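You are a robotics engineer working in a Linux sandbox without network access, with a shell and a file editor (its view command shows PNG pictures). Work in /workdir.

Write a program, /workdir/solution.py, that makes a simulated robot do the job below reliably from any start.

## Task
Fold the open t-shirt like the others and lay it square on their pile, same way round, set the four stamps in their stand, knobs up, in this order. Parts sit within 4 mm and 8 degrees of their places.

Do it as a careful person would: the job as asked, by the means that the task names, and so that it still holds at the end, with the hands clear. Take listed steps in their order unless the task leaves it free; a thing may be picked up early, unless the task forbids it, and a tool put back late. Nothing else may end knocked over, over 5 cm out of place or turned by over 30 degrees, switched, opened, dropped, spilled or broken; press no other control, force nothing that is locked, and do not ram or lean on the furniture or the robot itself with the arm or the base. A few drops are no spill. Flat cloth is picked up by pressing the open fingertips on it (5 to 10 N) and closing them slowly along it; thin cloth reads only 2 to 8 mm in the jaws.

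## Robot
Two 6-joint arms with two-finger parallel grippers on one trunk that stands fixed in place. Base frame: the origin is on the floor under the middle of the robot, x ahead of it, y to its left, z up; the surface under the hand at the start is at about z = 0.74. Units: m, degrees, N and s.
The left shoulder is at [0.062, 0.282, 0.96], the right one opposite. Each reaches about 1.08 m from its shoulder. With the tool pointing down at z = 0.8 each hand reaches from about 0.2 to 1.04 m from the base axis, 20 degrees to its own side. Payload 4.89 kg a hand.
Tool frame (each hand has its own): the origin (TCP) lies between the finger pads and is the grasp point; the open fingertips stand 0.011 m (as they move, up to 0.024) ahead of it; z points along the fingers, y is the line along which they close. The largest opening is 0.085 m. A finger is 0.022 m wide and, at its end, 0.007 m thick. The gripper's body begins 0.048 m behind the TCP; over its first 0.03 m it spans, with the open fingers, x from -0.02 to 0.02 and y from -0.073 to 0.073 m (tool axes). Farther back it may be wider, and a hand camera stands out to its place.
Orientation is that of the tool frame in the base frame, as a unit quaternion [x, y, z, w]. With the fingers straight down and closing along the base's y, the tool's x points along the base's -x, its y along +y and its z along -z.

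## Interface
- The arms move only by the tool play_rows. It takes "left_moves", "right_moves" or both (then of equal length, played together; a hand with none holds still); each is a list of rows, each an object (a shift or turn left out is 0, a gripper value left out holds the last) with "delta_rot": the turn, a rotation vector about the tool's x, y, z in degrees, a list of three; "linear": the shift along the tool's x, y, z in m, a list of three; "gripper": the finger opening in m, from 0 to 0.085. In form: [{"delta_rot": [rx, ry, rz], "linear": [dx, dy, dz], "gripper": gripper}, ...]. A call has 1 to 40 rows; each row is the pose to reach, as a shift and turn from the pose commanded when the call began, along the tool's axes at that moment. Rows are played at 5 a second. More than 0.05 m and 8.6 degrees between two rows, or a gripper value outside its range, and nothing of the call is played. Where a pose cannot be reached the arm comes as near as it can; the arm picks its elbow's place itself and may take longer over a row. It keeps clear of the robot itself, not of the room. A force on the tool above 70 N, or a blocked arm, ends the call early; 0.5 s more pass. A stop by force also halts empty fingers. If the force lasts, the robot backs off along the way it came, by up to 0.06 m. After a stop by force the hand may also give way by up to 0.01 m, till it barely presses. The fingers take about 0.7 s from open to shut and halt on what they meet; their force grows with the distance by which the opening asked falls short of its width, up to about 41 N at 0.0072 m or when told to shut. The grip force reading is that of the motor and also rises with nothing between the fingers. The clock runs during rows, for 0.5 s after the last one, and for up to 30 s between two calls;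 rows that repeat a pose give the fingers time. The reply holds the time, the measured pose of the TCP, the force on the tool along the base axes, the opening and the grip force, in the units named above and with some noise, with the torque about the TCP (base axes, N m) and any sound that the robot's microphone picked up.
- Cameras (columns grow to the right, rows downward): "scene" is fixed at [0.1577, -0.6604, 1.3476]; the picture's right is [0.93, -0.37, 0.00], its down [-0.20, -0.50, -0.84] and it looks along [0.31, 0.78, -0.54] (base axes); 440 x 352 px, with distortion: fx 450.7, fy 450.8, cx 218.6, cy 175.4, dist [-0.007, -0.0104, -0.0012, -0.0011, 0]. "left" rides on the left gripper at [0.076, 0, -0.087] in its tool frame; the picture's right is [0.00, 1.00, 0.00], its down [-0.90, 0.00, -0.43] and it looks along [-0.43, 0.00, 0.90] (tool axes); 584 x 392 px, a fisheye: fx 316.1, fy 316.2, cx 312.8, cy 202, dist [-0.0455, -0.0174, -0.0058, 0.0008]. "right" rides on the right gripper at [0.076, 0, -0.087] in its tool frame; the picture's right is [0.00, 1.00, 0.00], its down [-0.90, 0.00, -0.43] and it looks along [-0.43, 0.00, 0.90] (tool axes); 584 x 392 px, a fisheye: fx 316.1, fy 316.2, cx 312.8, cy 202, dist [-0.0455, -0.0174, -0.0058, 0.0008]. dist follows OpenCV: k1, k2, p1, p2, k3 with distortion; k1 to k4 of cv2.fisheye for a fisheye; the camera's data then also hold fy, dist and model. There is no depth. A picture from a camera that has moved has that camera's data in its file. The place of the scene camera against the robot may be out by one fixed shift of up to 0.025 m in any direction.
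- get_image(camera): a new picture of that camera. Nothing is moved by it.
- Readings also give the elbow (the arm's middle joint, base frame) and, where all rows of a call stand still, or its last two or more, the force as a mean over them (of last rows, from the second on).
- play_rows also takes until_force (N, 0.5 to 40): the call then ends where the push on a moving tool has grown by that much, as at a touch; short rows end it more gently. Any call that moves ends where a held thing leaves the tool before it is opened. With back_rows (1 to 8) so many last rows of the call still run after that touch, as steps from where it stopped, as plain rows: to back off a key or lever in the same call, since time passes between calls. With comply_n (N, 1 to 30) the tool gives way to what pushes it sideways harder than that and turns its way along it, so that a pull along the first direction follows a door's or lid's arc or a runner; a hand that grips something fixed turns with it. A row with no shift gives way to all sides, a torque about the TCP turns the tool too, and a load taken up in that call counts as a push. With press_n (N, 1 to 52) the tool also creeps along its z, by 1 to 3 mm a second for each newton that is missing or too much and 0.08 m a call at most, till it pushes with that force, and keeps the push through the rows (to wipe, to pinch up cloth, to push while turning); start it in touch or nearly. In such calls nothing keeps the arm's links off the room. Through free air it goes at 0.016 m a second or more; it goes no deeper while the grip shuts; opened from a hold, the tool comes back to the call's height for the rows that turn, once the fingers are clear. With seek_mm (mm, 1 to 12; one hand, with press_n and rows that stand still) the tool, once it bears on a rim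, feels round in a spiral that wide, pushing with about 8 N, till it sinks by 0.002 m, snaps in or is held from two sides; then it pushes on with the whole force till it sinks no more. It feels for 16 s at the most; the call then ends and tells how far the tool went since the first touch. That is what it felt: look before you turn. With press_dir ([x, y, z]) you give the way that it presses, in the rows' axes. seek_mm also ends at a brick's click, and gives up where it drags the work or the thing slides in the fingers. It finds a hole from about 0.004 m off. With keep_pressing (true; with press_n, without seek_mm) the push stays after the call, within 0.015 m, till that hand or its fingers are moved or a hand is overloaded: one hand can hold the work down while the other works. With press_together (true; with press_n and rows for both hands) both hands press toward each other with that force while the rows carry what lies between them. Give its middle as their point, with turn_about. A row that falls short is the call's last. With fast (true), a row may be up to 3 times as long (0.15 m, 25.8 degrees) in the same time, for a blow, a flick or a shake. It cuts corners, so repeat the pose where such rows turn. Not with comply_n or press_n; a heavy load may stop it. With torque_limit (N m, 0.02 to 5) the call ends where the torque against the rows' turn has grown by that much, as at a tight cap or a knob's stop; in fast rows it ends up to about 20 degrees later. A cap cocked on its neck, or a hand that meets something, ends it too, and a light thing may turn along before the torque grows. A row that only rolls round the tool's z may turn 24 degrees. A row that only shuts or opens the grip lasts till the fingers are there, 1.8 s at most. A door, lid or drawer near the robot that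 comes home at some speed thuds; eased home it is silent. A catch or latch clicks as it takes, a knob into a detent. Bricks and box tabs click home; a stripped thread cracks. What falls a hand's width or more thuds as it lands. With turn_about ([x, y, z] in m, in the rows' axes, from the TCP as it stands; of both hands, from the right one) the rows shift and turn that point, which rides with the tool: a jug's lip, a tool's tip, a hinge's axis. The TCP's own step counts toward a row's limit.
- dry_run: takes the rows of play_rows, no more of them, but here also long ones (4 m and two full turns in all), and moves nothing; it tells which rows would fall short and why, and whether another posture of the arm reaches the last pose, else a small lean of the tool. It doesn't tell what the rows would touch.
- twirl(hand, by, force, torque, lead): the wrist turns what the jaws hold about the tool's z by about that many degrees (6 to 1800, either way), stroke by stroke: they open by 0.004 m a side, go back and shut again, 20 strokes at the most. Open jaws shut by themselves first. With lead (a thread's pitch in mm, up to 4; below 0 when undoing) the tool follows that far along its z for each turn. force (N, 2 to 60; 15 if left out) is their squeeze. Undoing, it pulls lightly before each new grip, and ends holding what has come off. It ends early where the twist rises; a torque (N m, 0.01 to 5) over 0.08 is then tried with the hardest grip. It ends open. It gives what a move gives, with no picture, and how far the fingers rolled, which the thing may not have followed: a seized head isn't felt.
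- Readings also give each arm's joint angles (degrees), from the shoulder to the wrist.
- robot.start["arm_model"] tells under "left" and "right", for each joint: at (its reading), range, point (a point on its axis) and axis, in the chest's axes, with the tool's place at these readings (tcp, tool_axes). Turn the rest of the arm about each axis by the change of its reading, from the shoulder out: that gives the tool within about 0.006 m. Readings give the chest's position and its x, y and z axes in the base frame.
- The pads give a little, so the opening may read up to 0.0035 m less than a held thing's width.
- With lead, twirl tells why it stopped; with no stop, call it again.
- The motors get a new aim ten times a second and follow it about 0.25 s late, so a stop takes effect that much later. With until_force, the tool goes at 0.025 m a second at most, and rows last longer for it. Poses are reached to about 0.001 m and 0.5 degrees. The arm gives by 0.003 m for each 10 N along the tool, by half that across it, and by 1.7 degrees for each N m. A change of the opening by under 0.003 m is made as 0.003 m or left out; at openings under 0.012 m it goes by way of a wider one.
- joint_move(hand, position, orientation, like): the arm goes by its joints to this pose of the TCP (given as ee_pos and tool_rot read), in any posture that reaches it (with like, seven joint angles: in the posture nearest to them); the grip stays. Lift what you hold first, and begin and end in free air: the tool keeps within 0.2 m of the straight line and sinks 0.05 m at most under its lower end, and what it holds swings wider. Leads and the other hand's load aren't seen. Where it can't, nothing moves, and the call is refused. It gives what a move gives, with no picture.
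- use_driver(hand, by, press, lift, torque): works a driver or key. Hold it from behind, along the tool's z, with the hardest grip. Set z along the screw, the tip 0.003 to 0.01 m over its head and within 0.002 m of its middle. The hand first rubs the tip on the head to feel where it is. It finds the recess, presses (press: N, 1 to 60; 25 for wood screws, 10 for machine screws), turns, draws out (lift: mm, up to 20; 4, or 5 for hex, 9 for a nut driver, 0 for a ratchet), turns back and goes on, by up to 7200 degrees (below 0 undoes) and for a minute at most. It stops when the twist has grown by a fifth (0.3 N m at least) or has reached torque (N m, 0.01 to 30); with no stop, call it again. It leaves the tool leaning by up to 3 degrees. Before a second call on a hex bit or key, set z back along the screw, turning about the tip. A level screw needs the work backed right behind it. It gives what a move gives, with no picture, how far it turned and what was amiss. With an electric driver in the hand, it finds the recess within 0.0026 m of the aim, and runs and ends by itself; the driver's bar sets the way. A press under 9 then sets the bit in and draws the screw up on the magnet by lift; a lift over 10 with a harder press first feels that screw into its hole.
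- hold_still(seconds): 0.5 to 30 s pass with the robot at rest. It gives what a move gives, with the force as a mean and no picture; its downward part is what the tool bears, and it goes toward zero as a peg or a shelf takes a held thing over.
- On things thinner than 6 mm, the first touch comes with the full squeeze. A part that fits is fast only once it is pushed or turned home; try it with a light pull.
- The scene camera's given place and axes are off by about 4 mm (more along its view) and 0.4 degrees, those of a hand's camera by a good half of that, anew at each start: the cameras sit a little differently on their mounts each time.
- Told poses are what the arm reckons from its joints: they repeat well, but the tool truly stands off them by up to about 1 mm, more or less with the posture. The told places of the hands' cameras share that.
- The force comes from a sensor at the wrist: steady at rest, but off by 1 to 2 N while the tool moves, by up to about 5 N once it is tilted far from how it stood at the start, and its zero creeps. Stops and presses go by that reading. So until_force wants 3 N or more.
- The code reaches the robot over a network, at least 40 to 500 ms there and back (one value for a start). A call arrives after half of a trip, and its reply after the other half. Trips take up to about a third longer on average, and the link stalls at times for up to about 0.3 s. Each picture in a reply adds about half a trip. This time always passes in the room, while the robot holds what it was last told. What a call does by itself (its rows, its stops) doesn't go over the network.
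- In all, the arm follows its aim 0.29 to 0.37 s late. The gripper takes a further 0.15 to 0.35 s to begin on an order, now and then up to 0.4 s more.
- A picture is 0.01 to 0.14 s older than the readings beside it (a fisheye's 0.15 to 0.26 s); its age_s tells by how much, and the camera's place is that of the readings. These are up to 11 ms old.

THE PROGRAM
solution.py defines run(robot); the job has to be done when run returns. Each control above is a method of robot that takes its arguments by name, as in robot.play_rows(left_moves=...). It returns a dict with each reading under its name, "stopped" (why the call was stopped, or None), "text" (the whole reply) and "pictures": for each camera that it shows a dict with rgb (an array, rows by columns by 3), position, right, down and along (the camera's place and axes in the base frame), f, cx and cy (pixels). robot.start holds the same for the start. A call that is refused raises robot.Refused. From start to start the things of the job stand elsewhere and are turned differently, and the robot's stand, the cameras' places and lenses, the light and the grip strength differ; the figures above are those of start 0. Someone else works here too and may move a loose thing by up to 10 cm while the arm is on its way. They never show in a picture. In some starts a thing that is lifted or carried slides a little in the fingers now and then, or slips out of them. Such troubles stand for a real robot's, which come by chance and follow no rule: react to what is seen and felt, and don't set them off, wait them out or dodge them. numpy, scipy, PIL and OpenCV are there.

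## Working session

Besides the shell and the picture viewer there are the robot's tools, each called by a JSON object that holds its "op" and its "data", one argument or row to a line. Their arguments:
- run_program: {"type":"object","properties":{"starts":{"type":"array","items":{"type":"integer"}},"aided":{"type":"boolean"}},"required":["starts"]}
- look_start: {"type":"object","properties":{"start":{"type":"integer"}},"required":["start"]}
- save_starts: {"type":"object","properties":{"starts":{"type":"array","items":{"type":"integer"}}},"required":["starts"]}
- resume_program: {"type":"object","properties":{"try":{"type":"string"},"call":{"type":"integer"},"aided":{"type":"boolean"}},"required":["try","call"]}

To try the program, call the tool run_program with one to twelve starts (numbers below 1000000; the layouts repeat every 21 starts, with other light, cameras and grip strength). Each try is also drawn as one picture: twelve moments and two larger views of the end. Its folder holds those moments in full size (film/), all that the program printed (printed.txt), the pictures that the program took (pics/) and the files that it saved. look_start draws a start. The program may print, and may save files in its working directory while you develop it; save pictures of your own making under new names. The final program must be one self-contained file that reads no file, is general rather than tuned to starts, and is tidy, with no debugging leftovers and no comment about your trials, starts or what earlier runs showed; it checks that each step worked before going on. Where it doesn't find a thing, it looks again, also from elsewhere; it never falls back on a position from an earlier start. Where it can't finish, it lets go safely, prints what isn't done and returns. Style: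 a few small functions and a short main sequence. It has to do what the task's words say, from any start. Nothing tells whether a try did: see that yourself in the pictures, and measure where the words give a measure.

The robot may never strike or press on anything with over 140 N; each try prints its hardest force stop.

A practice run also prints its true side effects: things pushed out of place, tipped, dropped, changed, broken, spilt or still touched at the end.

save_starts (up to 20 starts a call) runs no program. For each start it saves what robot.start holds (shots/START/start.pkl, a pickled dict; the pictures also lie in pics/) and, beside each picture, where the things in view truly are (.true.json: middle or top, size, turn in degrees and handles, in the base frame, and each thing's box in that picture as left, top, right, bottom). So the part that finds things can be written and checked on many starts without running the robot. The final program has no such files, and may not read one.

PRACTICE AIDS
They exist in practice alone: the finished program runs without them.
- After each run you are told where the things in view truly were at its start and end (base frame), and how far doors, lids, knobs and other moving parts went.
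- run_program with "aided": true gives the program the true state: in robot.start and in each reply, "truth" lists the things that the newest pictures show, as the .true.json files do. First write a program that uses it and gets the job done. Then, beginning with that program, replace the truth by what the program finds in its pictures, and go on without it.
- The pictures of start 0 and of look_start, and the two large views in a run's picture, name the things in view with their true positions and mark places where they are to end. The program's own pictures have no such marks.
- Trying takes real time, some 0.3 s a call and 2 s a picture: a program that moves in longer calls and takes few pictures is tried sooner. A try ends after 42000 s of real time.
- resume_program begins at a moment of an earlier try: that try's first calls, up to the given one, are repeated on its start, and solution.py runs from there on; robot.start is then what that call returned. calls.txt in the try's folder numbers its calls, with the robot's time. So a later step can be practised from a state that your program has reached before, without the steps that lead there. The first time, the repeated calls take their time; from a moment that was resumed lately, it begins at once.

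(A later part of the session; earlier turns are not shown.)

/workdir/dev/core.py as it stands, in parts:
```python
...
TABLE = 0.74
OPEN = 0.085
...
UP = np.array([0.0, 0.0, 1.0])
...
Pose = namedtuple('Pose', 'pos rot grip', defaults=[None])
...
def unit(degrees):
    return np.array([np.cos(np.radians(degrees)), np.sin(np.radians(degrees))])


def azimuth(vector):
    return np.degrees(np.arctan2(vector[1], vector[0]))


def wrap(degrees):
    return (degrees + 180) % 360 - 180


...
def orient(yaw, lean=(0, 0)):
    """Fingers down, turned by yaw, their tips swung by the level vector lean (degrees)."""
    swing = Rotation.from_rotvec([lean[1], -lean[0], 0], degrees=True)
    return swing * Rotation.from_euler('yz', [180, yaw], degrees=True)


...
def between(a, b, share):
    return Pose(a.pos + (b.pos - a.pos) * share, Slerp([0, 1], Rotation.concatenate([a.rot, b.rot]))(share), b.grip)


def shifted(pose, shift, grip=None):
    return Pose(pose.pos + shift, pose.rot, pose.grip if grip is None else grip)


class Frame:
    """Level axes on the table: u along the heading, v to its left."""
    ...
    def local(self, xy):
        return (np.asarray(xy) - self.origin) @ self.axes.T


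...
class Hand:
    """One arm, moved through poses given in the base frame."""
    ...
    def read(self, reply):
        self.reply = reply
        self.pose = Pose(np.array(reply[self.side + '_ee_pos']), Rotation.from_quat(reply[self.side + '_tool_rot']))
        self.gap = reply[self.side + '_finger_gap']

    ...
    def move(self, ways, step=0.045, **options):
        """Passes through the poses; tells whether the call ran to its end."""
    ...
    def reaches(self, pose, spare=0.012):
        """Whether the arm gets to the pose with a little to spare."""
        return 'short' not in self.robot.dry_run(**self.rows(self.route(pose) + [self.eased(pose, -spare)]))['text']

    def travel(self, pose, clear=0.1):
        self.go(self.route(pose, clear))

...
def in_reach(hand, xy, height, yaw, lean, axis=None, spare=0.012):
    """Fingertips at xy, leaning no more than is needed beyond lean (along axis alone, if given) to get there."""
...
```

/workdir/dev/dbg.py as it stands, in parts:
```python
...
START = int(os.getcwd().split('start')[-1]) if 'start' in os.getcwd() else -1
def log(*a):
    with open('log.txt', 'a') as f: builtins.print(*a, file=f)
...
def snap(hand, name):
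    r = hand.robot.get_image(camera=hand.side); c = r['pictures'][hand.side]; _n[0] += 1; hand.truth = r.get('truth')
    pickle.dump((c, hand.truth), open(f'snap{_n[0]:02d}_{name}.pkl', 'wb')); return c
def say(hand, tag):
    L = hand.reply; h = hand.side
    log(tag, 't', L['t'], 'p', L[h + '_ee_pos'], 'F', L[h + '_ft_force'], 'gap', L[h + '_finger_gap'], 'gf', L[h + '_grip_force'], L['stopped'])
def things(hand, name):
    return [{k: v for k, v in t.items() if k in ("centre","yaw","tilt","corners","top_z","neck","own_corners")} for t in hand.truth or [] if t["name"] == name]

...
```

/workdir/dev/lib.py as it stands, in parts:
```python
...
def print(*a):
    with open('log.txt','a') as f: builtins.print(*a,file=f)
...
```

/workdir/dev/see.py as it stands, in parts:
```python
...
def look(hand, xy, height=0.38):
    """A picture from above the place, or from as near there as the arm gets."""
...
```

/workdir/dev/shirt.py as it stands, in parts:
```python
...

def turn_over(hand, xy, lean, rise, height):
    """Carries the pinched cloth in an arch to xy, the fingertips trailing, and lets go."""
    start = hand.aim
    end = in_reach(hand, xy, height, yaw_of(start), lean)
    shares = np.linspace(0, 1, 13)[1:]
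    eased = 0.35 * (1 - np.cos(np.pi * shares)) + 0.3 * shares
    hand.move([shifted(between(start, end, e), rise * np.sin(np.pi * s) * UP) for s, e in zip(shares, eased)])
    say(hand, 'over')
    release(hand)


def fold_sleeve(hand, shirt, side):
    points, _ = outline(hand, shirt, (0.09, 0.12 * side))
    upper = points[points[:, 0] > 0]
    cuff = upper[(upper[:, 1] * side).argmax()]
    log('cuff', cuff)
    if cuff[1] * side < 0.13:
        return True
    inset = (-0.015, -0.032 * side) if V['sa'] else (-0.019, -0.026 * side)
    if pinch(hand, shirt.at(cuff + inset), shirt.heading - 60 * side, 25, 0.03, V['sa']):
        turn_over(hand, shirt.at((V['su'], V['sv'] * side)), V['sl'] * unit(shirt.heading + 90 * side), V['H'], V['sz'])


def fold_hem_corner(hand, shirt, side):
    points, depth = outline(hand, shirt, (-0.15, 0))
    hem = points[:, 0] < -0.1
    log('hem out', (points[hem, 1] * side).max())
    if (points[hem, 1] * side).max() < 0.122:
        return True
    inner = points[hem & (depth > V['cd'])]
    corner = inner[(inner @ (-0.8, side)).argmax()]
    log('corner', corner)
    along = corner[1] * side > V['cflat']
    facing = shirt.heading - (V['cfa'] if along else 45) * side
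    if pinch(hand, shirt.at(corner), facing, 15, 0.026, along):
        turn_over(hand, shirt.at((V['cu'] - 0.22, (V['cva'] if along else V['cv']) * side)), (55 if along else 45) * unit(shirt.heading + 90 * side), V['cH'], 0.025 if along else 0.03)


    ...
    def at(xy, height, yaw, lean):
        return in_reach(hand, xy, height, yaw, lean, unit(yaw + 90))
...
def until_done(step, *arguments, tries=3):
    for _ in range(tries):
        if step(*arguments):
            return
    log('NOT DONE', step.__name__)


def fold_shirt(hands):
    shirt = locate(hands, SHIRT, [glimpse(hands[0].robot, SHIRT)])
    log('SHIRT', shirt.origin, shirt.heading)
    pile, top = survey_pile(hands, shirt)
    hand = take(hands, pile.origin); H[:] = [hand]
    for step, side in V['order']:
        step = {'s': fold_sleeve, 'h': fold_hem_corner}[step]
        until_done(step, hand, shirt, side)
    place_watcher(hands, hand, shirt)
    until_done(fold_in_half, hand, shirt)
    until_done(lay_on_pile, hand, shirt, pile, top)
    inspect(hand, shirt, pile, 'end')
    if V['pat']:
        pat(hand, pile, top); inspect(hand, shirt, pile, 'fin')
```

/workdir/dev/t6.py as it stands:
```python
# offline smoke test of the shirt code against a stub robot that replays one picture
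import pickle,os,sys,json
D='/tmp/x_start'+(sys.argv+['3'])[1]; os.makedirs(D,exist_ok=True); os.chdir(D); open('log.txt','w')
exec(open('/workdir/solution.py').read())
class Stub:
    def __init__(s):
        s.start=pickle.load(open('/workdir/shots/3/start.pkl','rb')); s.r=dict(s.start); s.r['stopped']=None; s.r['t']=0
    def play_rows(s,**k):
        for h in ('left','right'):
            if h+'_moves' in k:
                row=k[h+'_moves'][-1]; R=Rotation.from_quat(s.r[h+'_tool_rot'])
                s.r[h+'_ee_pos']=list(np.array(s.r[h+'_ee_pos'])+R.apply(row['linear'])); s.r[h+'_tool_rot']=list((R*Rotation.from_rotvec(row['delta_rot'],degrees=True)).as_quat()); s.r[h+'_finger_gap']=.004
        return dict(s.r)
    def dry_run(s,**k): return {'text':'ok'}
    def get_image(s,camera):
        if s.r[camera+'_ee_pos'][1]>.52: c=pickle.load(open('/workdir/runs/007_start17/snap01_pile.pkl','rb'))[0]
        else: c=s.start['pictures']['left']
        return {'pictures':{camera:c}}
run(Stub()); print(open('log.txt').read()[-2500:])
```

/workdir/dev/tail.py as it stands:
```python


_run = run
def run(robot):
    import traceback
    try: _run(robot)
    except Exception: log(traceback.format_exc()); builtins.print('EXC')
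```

View /workdir/out/m1.png

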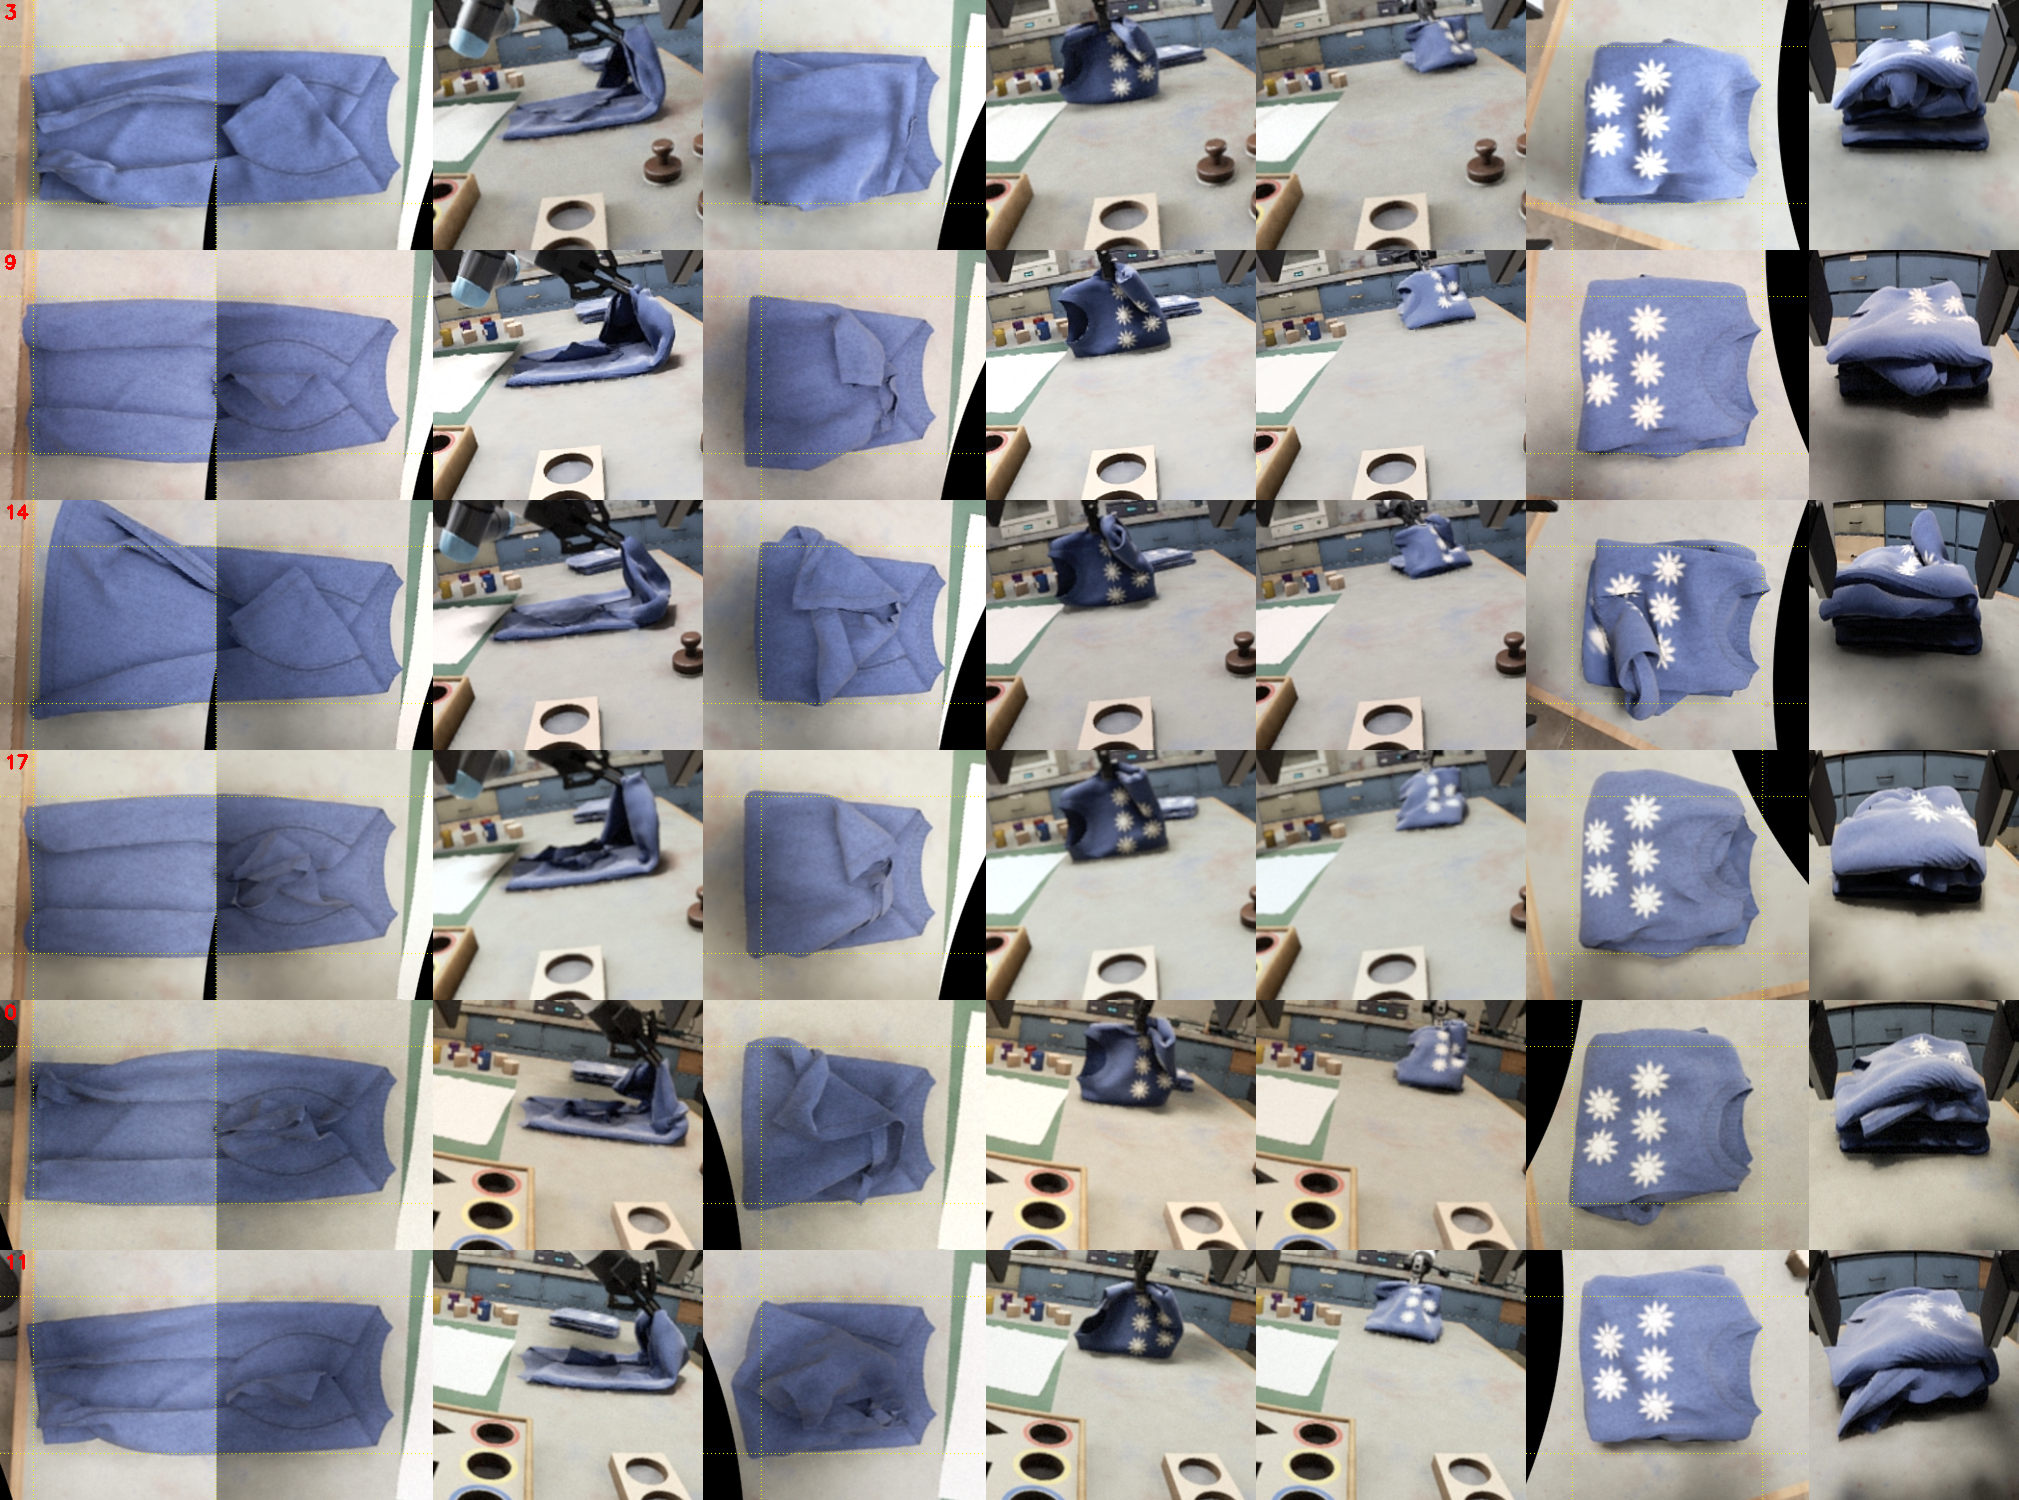

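View /workdir/out/m2.png

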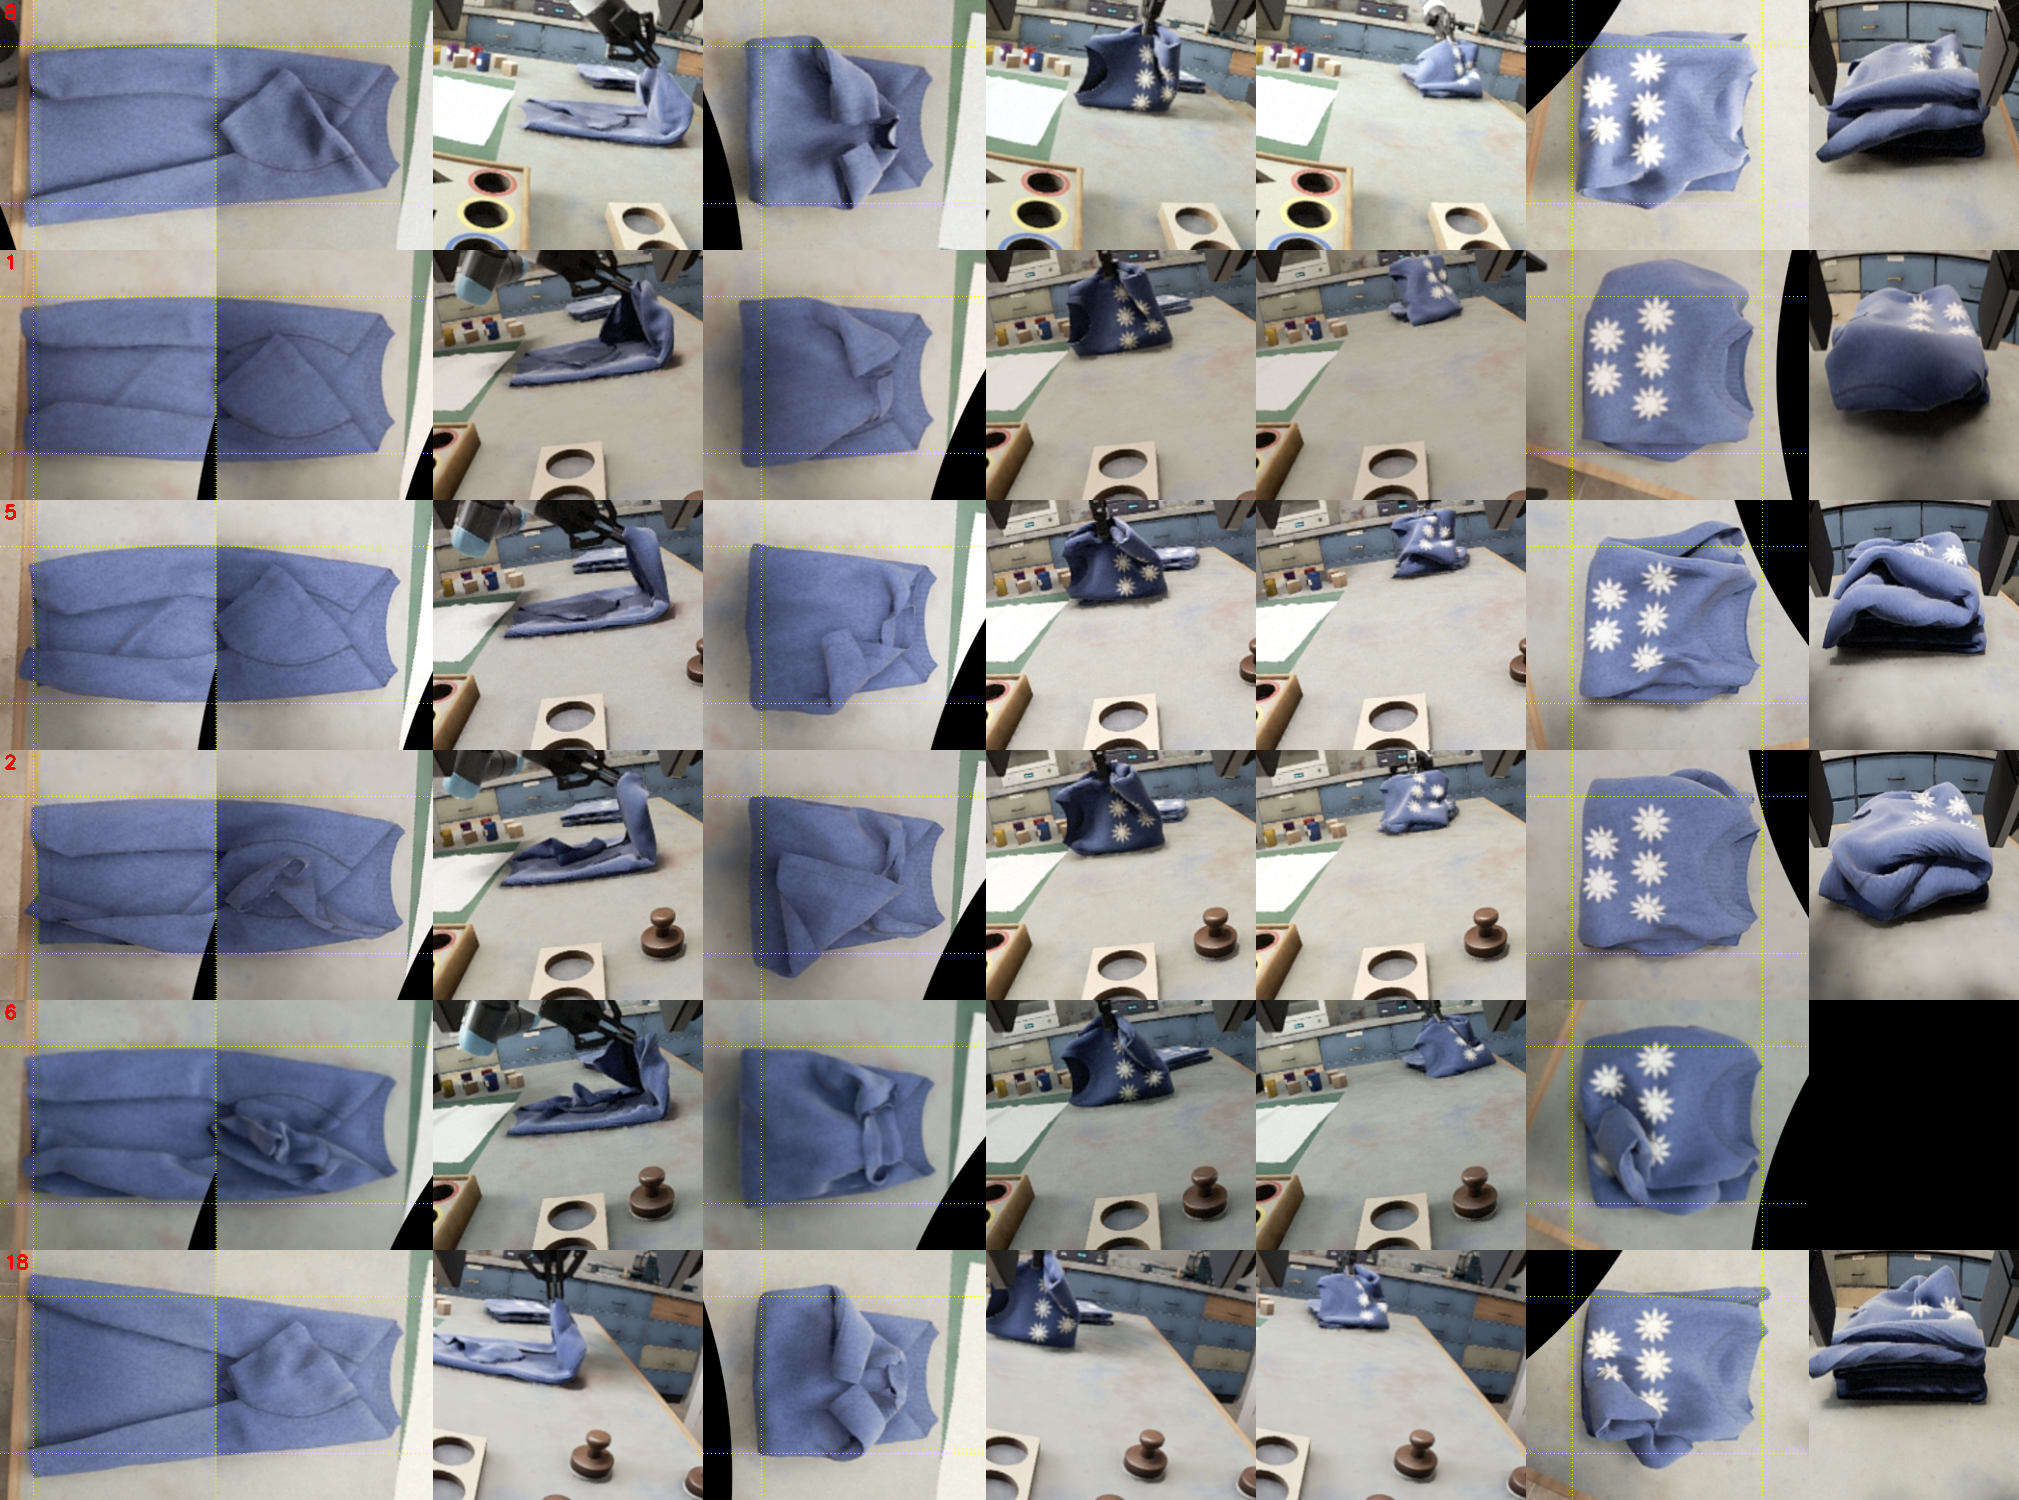

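```bash
cd /workdir; grep -E "^(END|FIN)" runs/021_start3/log.txt | cut -c1-300; grep -hE "SHORT|NOT DONE|TROUBLE|Trouble" runs/021_start{3,18,11}/log.txt | cut -c1-260 | head -30; grep -E "^pat" runs/021_start{3,9}/log.txt | cut -c1-150
```

```text
END [] []
FIN [] []
END [] []
SHORT 0.0375 0.2 [0.7896 0.6865 0.768 ] t: 28.4 left joints allow a turn about the tool's z of: [160.0, -180.0] stopped in row 3 (left hand): the force on the tool changed by as much as was asked; the commanded pose now lies on the row's line, as far along as 
SHORT 0.0064 0.4 [0.8875 0.6732 0.8035] t: 221.2 left joints allow a turn about the tool's z of: [160.0, -180.0] stopped in row 2 (left hand): the force on the tool changed by as much as was asked; the commanded pose now lies on the row's line, as far along as
SHORT 0.0085 0.2 [0.8628 0.7493 0.8035] t: 227.8 left joints allow a turn about the tool's z of: [160.0, -180.0] stopped in row 2 (left hand): the force on the tool changed by as much as was asked; the commanded pose now lies on the row's line, as far along as
SHORT 0.01 0.2 [0.8305 0.6547 0.8035] t: 234.4 left joints allow a turn about the tool's z of: [160.0, -180.0] stopped in row 2 (left hand): the force on the tool changed by as much as was asked; the commanded pose now lies on the row's line, as far along as t
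SHORT 0.0094 0.2 [0.8057 0.7308 0.8035] t: 241.1 left joints allow a turn about the tool's z of: [160.0, -190.0] stopped in row 2 (left hand): the force on the tool changed by as much as was asked; the commanded pose now lies on the row's line, as far along as
SHORT 0.0101 0.3 [0.7734 0.6361 0.8035] t: 248.5 left joints allow a turn about the tool's z of: [160.0, -180.0] stopped in row 2 (left hand): the force on the tool changed by as much as was asked; the commanded pose now lies on the row's line, as far along as
SHORT 0.0111 0.2 [0.7487 0.7122 0.8035] t: 255.9 left joints allow a turn about the tool's z of: [160.0, -190.0] stopped in row 2 (left hand): the force on the tool changed by as much as was asked; the commanded pose now lies on the row's line, as far along as
SHORT 0.0031 0.4 [ 0.6851 -0.2354  0.7887] t: 319.5 right joints allow a turn about the tool's z of: [180.0, -160.0] stopped in row 1 (right hand): the force on the tool changed by as much as was asked; the commanded pose now lies on the row's line, as far alo
SHORT 0.0032 0.2 [ 0.6856 -0.1796  0.7894] t: 356.9 right joints allow a turn about the tool's z of: [180.0, -160.0] stopped in row 1 (right hand): the force on the tool changed by as much as was asked; the commanded pose now lies on the row's line, as far alo
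SHORT 0.0027 0.3 [ 0.6857 -0.1236  0.7889] t: 391.8 right joints allow a turn about the tool's z of: [180.0, -160.0] stopped in row 1 (right hand): the force on the tool changed by as much as was asked; the commanded pose now lies on the row's line, as far alo
SHORT 0.0336 0.3 [ 0.8314 -0.641   0.768 ] t: 23.9 right joints allow a turn about the tool's z of: [180.0, -160.0] stopped in row 3 (right hand): the force on the tool changed by as much as was asked; the commanded pose now lies on the row's line, as far alon
SHORT 0.0137 0.6 [ 0.8847 -0.7338  0.8235] t: 139.4 right hand out of reach, approached as far as the arm can: row 7 (row 7: joint 3 at its end (1 is at the shoulder); short by 0.015 m and 0.0 degrees) right joints allow a turn about the tool's z of: [230.0, -
SHORT 0.0114 0.1 [ 0.733  -0.6419  0.7996] t: 153.8 right joints allow a turn about the tool's z of: [220.0, -120.0] stopped in row 2 (right hand): the force on the tool changed by as much as was asked; the commanded pose now lies on the row's line, as far alo
SHORT 0.0099 0.2 [ 0.7661 -0.7147  0.7996] t: 160.1 right joints allow a turn about the tool's z of: [230.0, -110.0] stopped in row 2 (right hand): the force on the tool changed by as much as was asked; the commanded pose now lies on the row's line, as far alo
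SHORT 0.0133 0.4 [ 0.7875 -0.617   0.7996] t: 166.6 right joints allow a turn about the tool's z of: [220.0, -120.0] stopped in row 2 (right hand): the force on the tool changed by as much as was asked; the commanded pose now lies on the row's line, as far alo
SHORT 0.0122 0.5 [ 0.8207 -0.6898  0.7996] t: 172.7 right joints allow a turn about the tool's z of: [220.0, -120.0] stopped in row 2 (right hand): the force on the tool changed by as much as was asked; the commanded pose now lies on the row's line, as far alo
SHORT 0.0115 0.2 [ 0.8421 -0.5921  0.7996] t: 179.2 right joints allow a turn about the tool's z of: [220.0, -120.0] stopped in row 2 (right hand): the force on the tool changed by as much as was asked; the commanded pose now lies on the row's line, as far alo
SHORT 0.0131 0.2 [ 0.8753 -0.6649  0.7996] t: 185.4 right joints allow a turn about the tool's z of: [220.0, -120.0] stopped in row 2 (right hand): the force on the tool changed by as much as was asked; the commanded pose now lies on the row's line, as far alo
SHORT 0.0033 0.4 [0.8656 0.1226 0.7889] t: 281.1 left joints allow a turn about the tool's z of: [160.0, -180.0] stopped in row 1 (left hand): the force on the tool changed by as much as was asked; the commanded pose now lies on the row's line, as far along as
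SHORT 0.0375 0.3 [ 0.5204 -0.643   0.768 ] t: 26.0 right joints allow a turn about the tool's z of: [190.0, -160.0] stopped in row 3 (right hand): the force on the tool changed by as much as was asked; the commanded pose now lies on the row's line, as far alon
SHORT 0.001 0.2 [ 0.4472 -0.5771  0.8655] t: 218.6 right joints allow a turn about the tool's z of: [190.0, -150.0] stopped in row 2 (right hand): the held thing left the tool; the commanded pose is now the measured one
SHORT 0.0006 0.2 [ 0.4225 -0.6532  0.8655] t: 225.6 right joints allow a turn about the tool's z of: [200.0, -140.0] stopped in row 2 (right hand): the held thing left the tool; the commanded pose is now the measured one
SHORT 0.0008 0.2 [ 0.5043 -0.5956  0.8655] t: 232.4 right joints allow a turn about the tool's z of: [190.0, -150.0] stopped in row 2 (right hand): the held thing left the tool; the commanded pose is now the measured one
SHORT 0.0006 0.2 [ 0.4795 -0.6717  0.8655] t: 239.4 right joints allow a turn about the tool's z of: [200.0, -140.0] stopped in row 2 (right hand): the held thing left the tool; the commanded pose is now the measured one
SHORT 0.0005 0.2 [ 0.5613 -0.6142  0.8655] t: 246.3 right joints allow a turn about the tool's z of: [190.0, -150.0] stopped in row 2 (right hand): the held thing left the tool; the commanded pose is now the measured one
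SHORT 0.0004 0.2 [ 0.5366 -0.6903  0.8655] t: 253.0 right joints allow a turn about the tool's z of: [200.0, -150.0] stopped in row 2 (right hand): the held thing left the tool; the commanded pose is now the measured one
SHORT 0.0027 0.5 [0.5641 0.1217 0.7893] t: 360.6 left joints allow a turn about the tool's z of: [160.0, -180.0] stopped in row 1 (left hand): the force on the tool changed by as much as was asked; the commanded pose now lies on the row's line, as far along as
SHORT 0.0029 0.1 [0.564  0.1779 0.789 ] t: 408.4 left joints allow a turn about the tool's z of: [160.0, -190.0] stopped in row 1 (left hand): the force on the tool changed by as much as was asked; the commanded pose now lies on the row's line, as far along as
SHORT 0.0039 0.3 [0.5642 0.2338 0.7894] t: 449.4 left joints allow a turn about the tool's z of: [160.0, -190.0] stopped in row 1 (left hand): the force on the tool changed by as much as was asked; the commanded pose now lies on the row's line, as far along as
runs/021_start3/log.txt:pat t 221.2 p [0.8867, 0.673, 0.8098] F [-0.3, -0.4, 4.3] gap 0.0504 gf 0.9 stopped in row 2 (left hand): the force on the too
runs/021_start3/log.txt:pat t 227.8 p [0.8629, 0.7498, 0.812] F [0.3, -0.4, 3.7] gap 0.05 gf 0.4 stopped in row 2 (left hand): the force on the tool c
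runs/021_start3/log.txt:pat t 234.4 p [0.8303, 0.6546, 0.8135] F [-0.6, -0.1, 4.3] gap 0.0504 gf 0.5 stopped in row 2 (left hand): the force on the to
runs/021_start3/log.txt:pat t 241.1 p [0.8056, 0.731, 0.8129] F [-0.8, -0.5, 3.3] gap 0.05 gf 0.1 stopped in row 2 (left hand): the force on the tool 
runs/021_start3/log.txt:pat t 248.5 p [0.7735, 0.6367, 0.8136] F [-0.2, -0.2, 3.9] gap 0.05 gf 0.2 stopped in row 2 (left hand): the force on the tool
runs/021_start3/log.txt:pat t 255.9 p [0.7482, 0.7116, 0.8146] F [-0.7, -0.2, 4.3] gap 0.05 gf 0.0 stopped in row 2 (left hand): the force on the tool
runs/021_start9/log.txt:pat t 186.0 p [0.8704, 0.6265, 0.8086] F [-1.2, -0.7, 10.6] gap 0.0508 gf 2.5 None
runs/021_start9/log.txt:pat t 193.2 p [0.861, 0.7072, 0.8094] F [0.3, 0.6, 9.5] gap 0.05 gf 3.1 None
runs/021_start9/log.txt:pat t 199.6 p [0.8101, 0.6191, 0.8102] F [-2.2, -1.1, 11.4] gap 0.0496 gf 2.3 None
runs/021_start9/log.txt:pat t 206.0 p [0.8011, 0.6998, 0.8101] F [-2.6, 0.4, 11.7] gap 0.05 gf 3.1 None
runs/021_start9/log.txt:pat t 212.4 p [0.7508, 0.6124, 0.8097] F [-1.5, -1.3, 11.5] gap 0.0496 gf 2.4 None
runs/021_start9/log.txt:pat t 218.9 p [0.7416, 0.6935, 0.8117] F [-3.6, 1.2, 14.7] gap 0.0504 gf 3.2 None
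```

```bash
cd /workdir; python3 - <<'E'
import pickle,glob,cv2,numpy as np
rows=[]
for tag in ('end','fin'):
  r=[]
  for s in (3,9,11,0,5):
    d=f'/workdir/runs/021_start{s}'
    f=sorted(glob.glob(d+f'/snap*_side{tag}.pkl'))
    c,t=pickle.load(open(f[-1],'rb'))
    print(s,tag,[(x['top_z'],x['centre']) for x in t or [] if x['name']=='blue t-shirt'])
    a=c['rgb'][::-1,::-1][60:290,160:400]
    r.append(cv2.resize((255*(a/255)**.7).astype('u1'),None,fx=1.5,fy=1.5,interpolation=cv2.INTER_CUBIC))
  rows.append(np.hstack(r))
cv2.imwrite('out/m.png',np.vstack(rows)[...,::-1])
E
```

```text
3 end []
9 end []
11 end []
0 end []
5 end []
3 fin []
9 fin []
11 fin []
0 fin []
5 fin []
```

View /workdir/out/m.png

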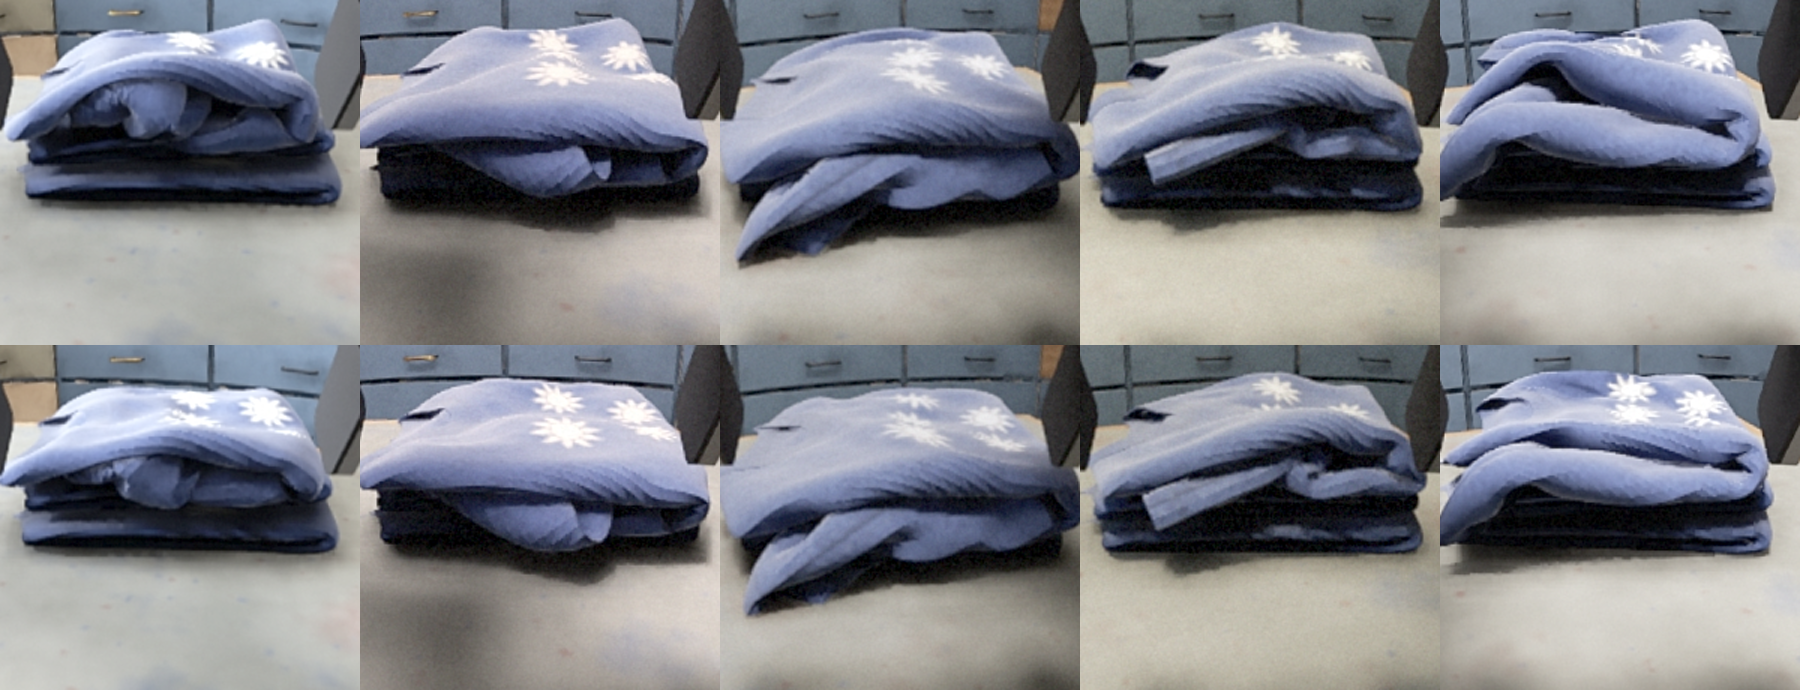

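```bash
cd /workdir; python3 dev/corners.py 021_start3 021_start9 021_start14 021_start17 021_start0 021_start11 021_start1 021_start5 021_start2; python3 -c "
import cv2;a=cv2.imread('/workdir/out/m.png');print(a.shape)"; sed -n 1,40p dev/e3.py | head -5; grep -n "hem" dev/shirt_016.py | head -20
```

```text
(939, 1917, 3)
def run(robot):
    b=Bot(robot); x=robot.start['left_ee_pos'][0]; print(os.getcwd())
    var={.5267:'a',.6684:'b',.5425:'c',.6666:'d',.6189:'e'}.get(round(x,4),'f'); print(var)
    S=Frame([.975,.262],183); F=.092; h='left'
    def look():
6:    """Presses the open fingertips, swung by lean toward facing, on the cloth and shuts them across that way."""
50:def fold_hem_corner(hand, shirt, side):
52:    hem = points[:, 0] < -0.1
53:    log('hem out', (points[hem, 1] * side).max())
54:    if (points[hem, 1] * side).max() < 0.115:
56:    inner = points[hem & (depth > V['cd'])]
76:    hem, neck, middle = extent(points)
77:    if neck - hem < 0.3:
80:    across = np.mean(np.percentile(points[points[:, 0] < hem + 0.04, 1], [3, 97]))
81:    if pinch(hand, shirt.at((hem + V['hin'], across)), back, V['hl'], V['hop'], V['along']):
82:        start, end, yaw = np.array([hem + V['hin'], across]), np.array([neck - V['short'], middle]), yaw_of(hand.aim)
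180:        step = {'s': fold_sleeve, 'h': fold_hem_corner}[step]
```

View /workdir/out/m.png

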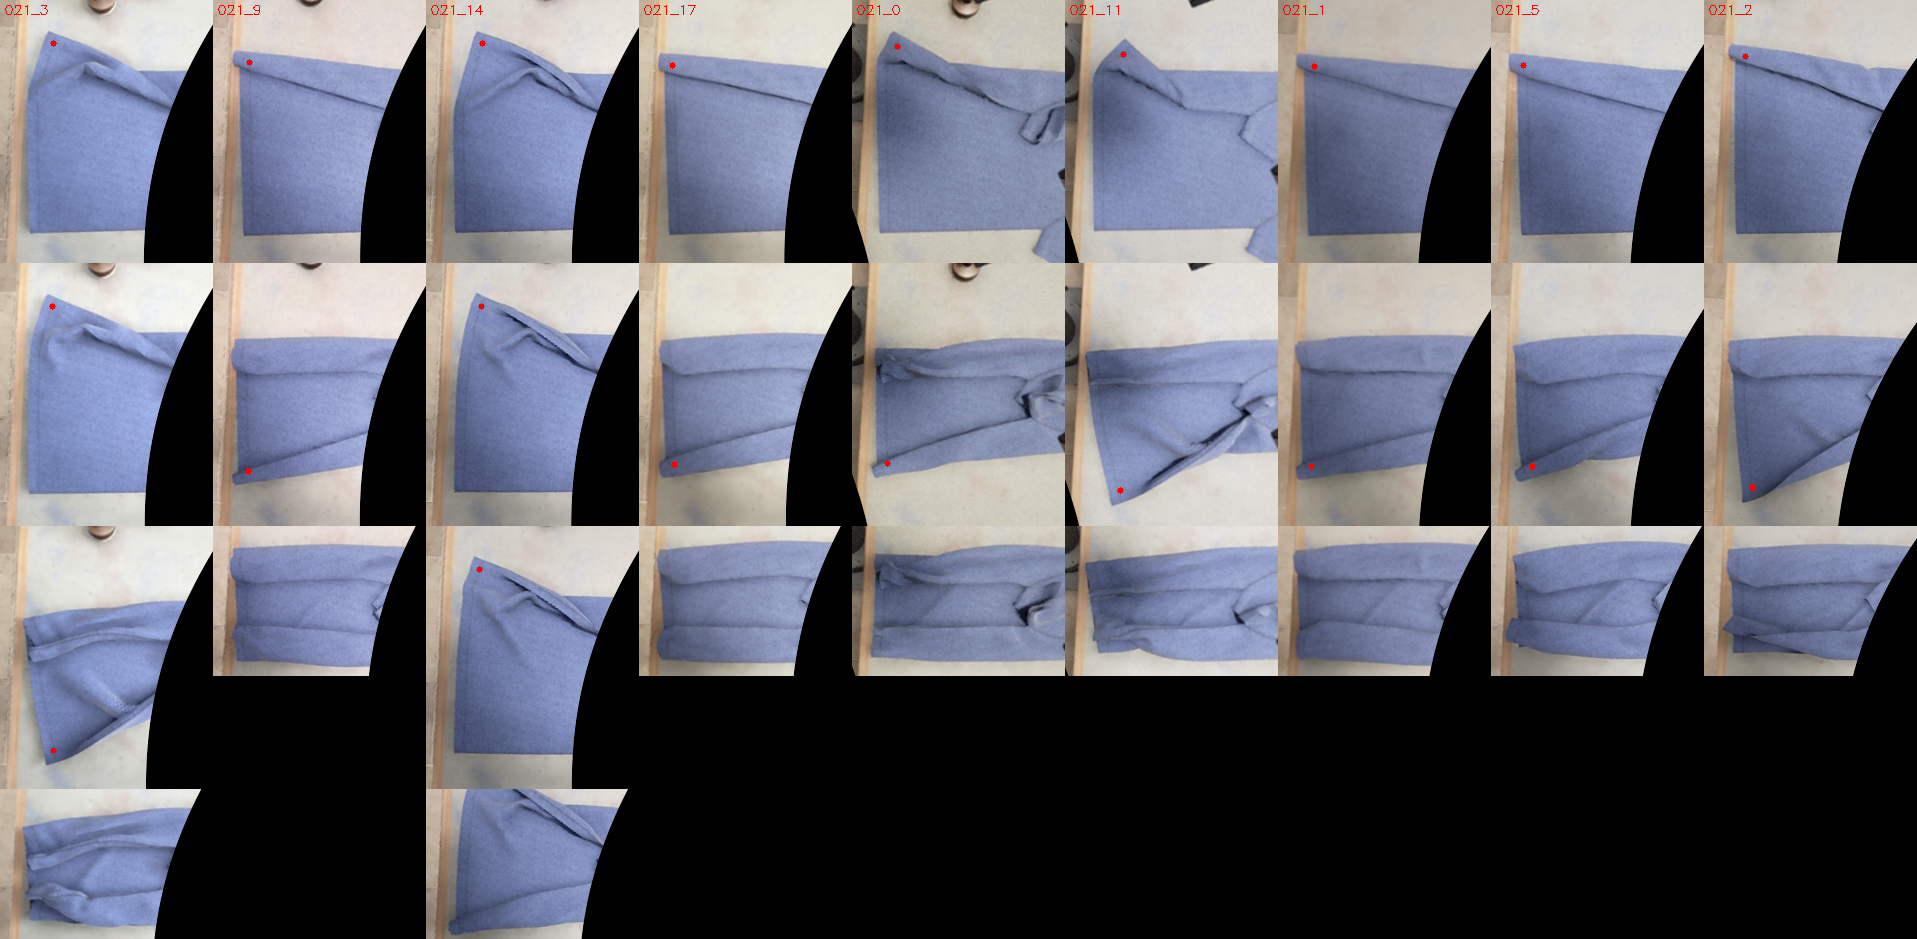

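```bash
cd /workdir
cp dev/shirt.py dev/shirt_021.py; python3 - <<'E'
s=open('/workdir/dev/shirt.py').read()
s=s.replace('''def turn_over(hand, xy, lean, rise, height):''','''def turn_over(hand, xy, lean, rise, height, then=None):''')
s=s.replace('''    hand.move([shifted(between(start, end, e), rise * np.sin(np.pi * s) * UP) for s, e in zip(shares, eased)])
''','''    ways = [shifted(between(start, end, e), rise * np.sin(np.pi * s) * UP) for s, e in zip(shares, eased)]
    if then is not None:
        ways += [end] + [shifted(end, np.r_[then - xy, -0.005] * share) for share in (0.3, 0.7, 1)]
    hand.move(ways)
''')
s=s.replace("turn_over(hand, shirt.at((V['su'], V['sv'] * side)), V['sl'] * unit(shirt.heading + 90 * side), V['H'], V['sz'])",
"turn_over(hand, shirt.at((V['su'], V['sv'] * side)), V['sl'] * unit(shirt.heading + 90 * side), V['H'], V['sz'], V['then'] and shirt.at(np.multiply(V['then'], (1, side))))")
s=s.replace(".max() < 0.122:",".max() < 0.1:")
s=s.replace("""    until_done(lay_on_pile, hand, shirt, pile, top)
""","""    if V['pre']:
        look(hand, shirt.at((.1, 0))); log('PRE', things(hand, 'blue t-shirt'))
        pat(hand, Frame(shirt.at((.105, 0)), shirt.heading + 180), TABLE, V['pre'])
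    until_done(lay_on_pile, hand, shirt, pile, top)
""")
s=s.replace("pat(hand, pile, top); inspect","pat(hand, pile, top, V['pat']); inspect")
open('/workdir/dev/shirt.py','w').write(s)
E
cat > dev/v2.py <<'E'


def inspect(hand, shirt, pile, tag):
    TAG[0] = tag
    look(hand, pile.origin); log(tag.upper(), things(hand, 'blue t-shirt'), things(hand, 'folded blue t-shirt'))
    side = np.sign(pile.local(shirt.origin)[1]) * unit(pile.heading + 90)
    pose = Pose(np.r_[pile.origin + .22 * side, .86], orient(azimuth(side) + 180, -35 * side), OPEN)
    if hand.reaches(pose):
        hand.travel(pose); snap(hand, 'side' + tag)


def pat(hand, pile, top, spots):
    yaw = min((pile.heading + 90, pile.heading + 270), key=lambda y: abs(wrap(y - azimuth(pile.origin - hand.base))))
    for i, uv in enumerate(spots):
        pose = in_reach(hand, pile.at(uv), top - TABLE + .055, yaw, np.zeros(2))._replace(grip=.06)
        if i == 0: hand.travel(pose)
        down = shifted(pose, -(.055 - V['ph']) * UP)
        hand.move([pose, shifted(down, .012 * UP), down, down]); say(hand, 'pat')
        hand.move([pose])


SH = [('s', 1), ('h', 1), ('s', -1), ('h', -1)]
SS = [('s', 1), ('s', -1), ('h', 1), ('h', -1)]
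MID = [(.06, .04, 15), (.22, .09, 40), (.45, .125, 55), (.7, .125, 60), (.9, .08, 60), (1, .04, 55)]
MID2 = [(.06, .045, 15), (.24, .11, 40), (.48, .145, 55), (.73, .135, 60), (.92, .08, 60), (1, .04, 55)]
PAT = [(.065, -.06), (.065, 0), (.065, .06), (-.01, .06), (-.01, 0), (-.01, -.06)]
V = dict(order=SH, sa=True, su=.082, sv=0, then=(.11, -.015), sl=55, sz=.03, H=.075, cd=.017, cflat=1, cfa=90, cu=.02, cv=.01, cva=.035, cH=.05,
         hin=.022, hop=.03, short=.05, arch=MID, fast=False, tilt=40, gop=.07, adv=.04, ez=.012, gu=.005, low=1, carry=60, hang=.11, hang2=.11, last=.068, w=.175,
         pat=PAT, pre=None, ph=.008)
V.update({3: dict(cv=.025), 9: dict(cv=0, pre=PAT), 14: dict(then=(.1, -.015)), 17: dict(su=.085, sv=-.01, sz=.025, then=None, pre=PAT),
          0: dict(then=(.12, -.02)), 11: dict(then=(.105, -.01), cv=-.01, hop=.04, hin=.026),
          8: dict(order=SS), 1: dict(su=.085, sv=-.02, sz=.025, then=None, cv=.02),
          5: dict(then=(.11, -.025), hang=.13, hang2=.13), 2: dict(arch=MID2, hang=.1, hang2=.1, ph=.003),
          6: dict(then=(.1, -.02), cv=0, short=.04, gu=.015, hop=.04, hin=.022), 18: dict(pre=PAT, ph=.003)}[START])
def run(robot):
    hands = [Hand(robot, 'left'), Hand(robot, 'right')]
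    fold_shirt(hands)
E
dev/mk.sh core.py see.py shirt.py dbg.py v2.py tail.py; timeout 500 python3 dev/t6.py 9 2>&1 | tail -5 | cut -c1-200; grep -c Traceback /tmp/x_start9/log.txt
```

```text
pat t 0 p [np.float64(0.8318713384634477), np.float64(0.6598195460137132), np.float64(0.7759999999999999)] F [0.0, 0.0, 0.0] gap 0.004 gf 0.1 None
pat t 0 p [np.float64(0.7729737074565879), np.float64(0.6712680857363058), np.float64(0.7759999999999999)] F [0.0, 0.0, 0.0] gap 0.004 gf 0.1 None
pat t 0 p [np.float64(0.714076076449728), np.float64(0.6827166254588984), np.float64(0.7759999999999999)] F [0.0, 0.0, 0.0] gap 0.004 gf 0.1 None
FIN [] []

0
```

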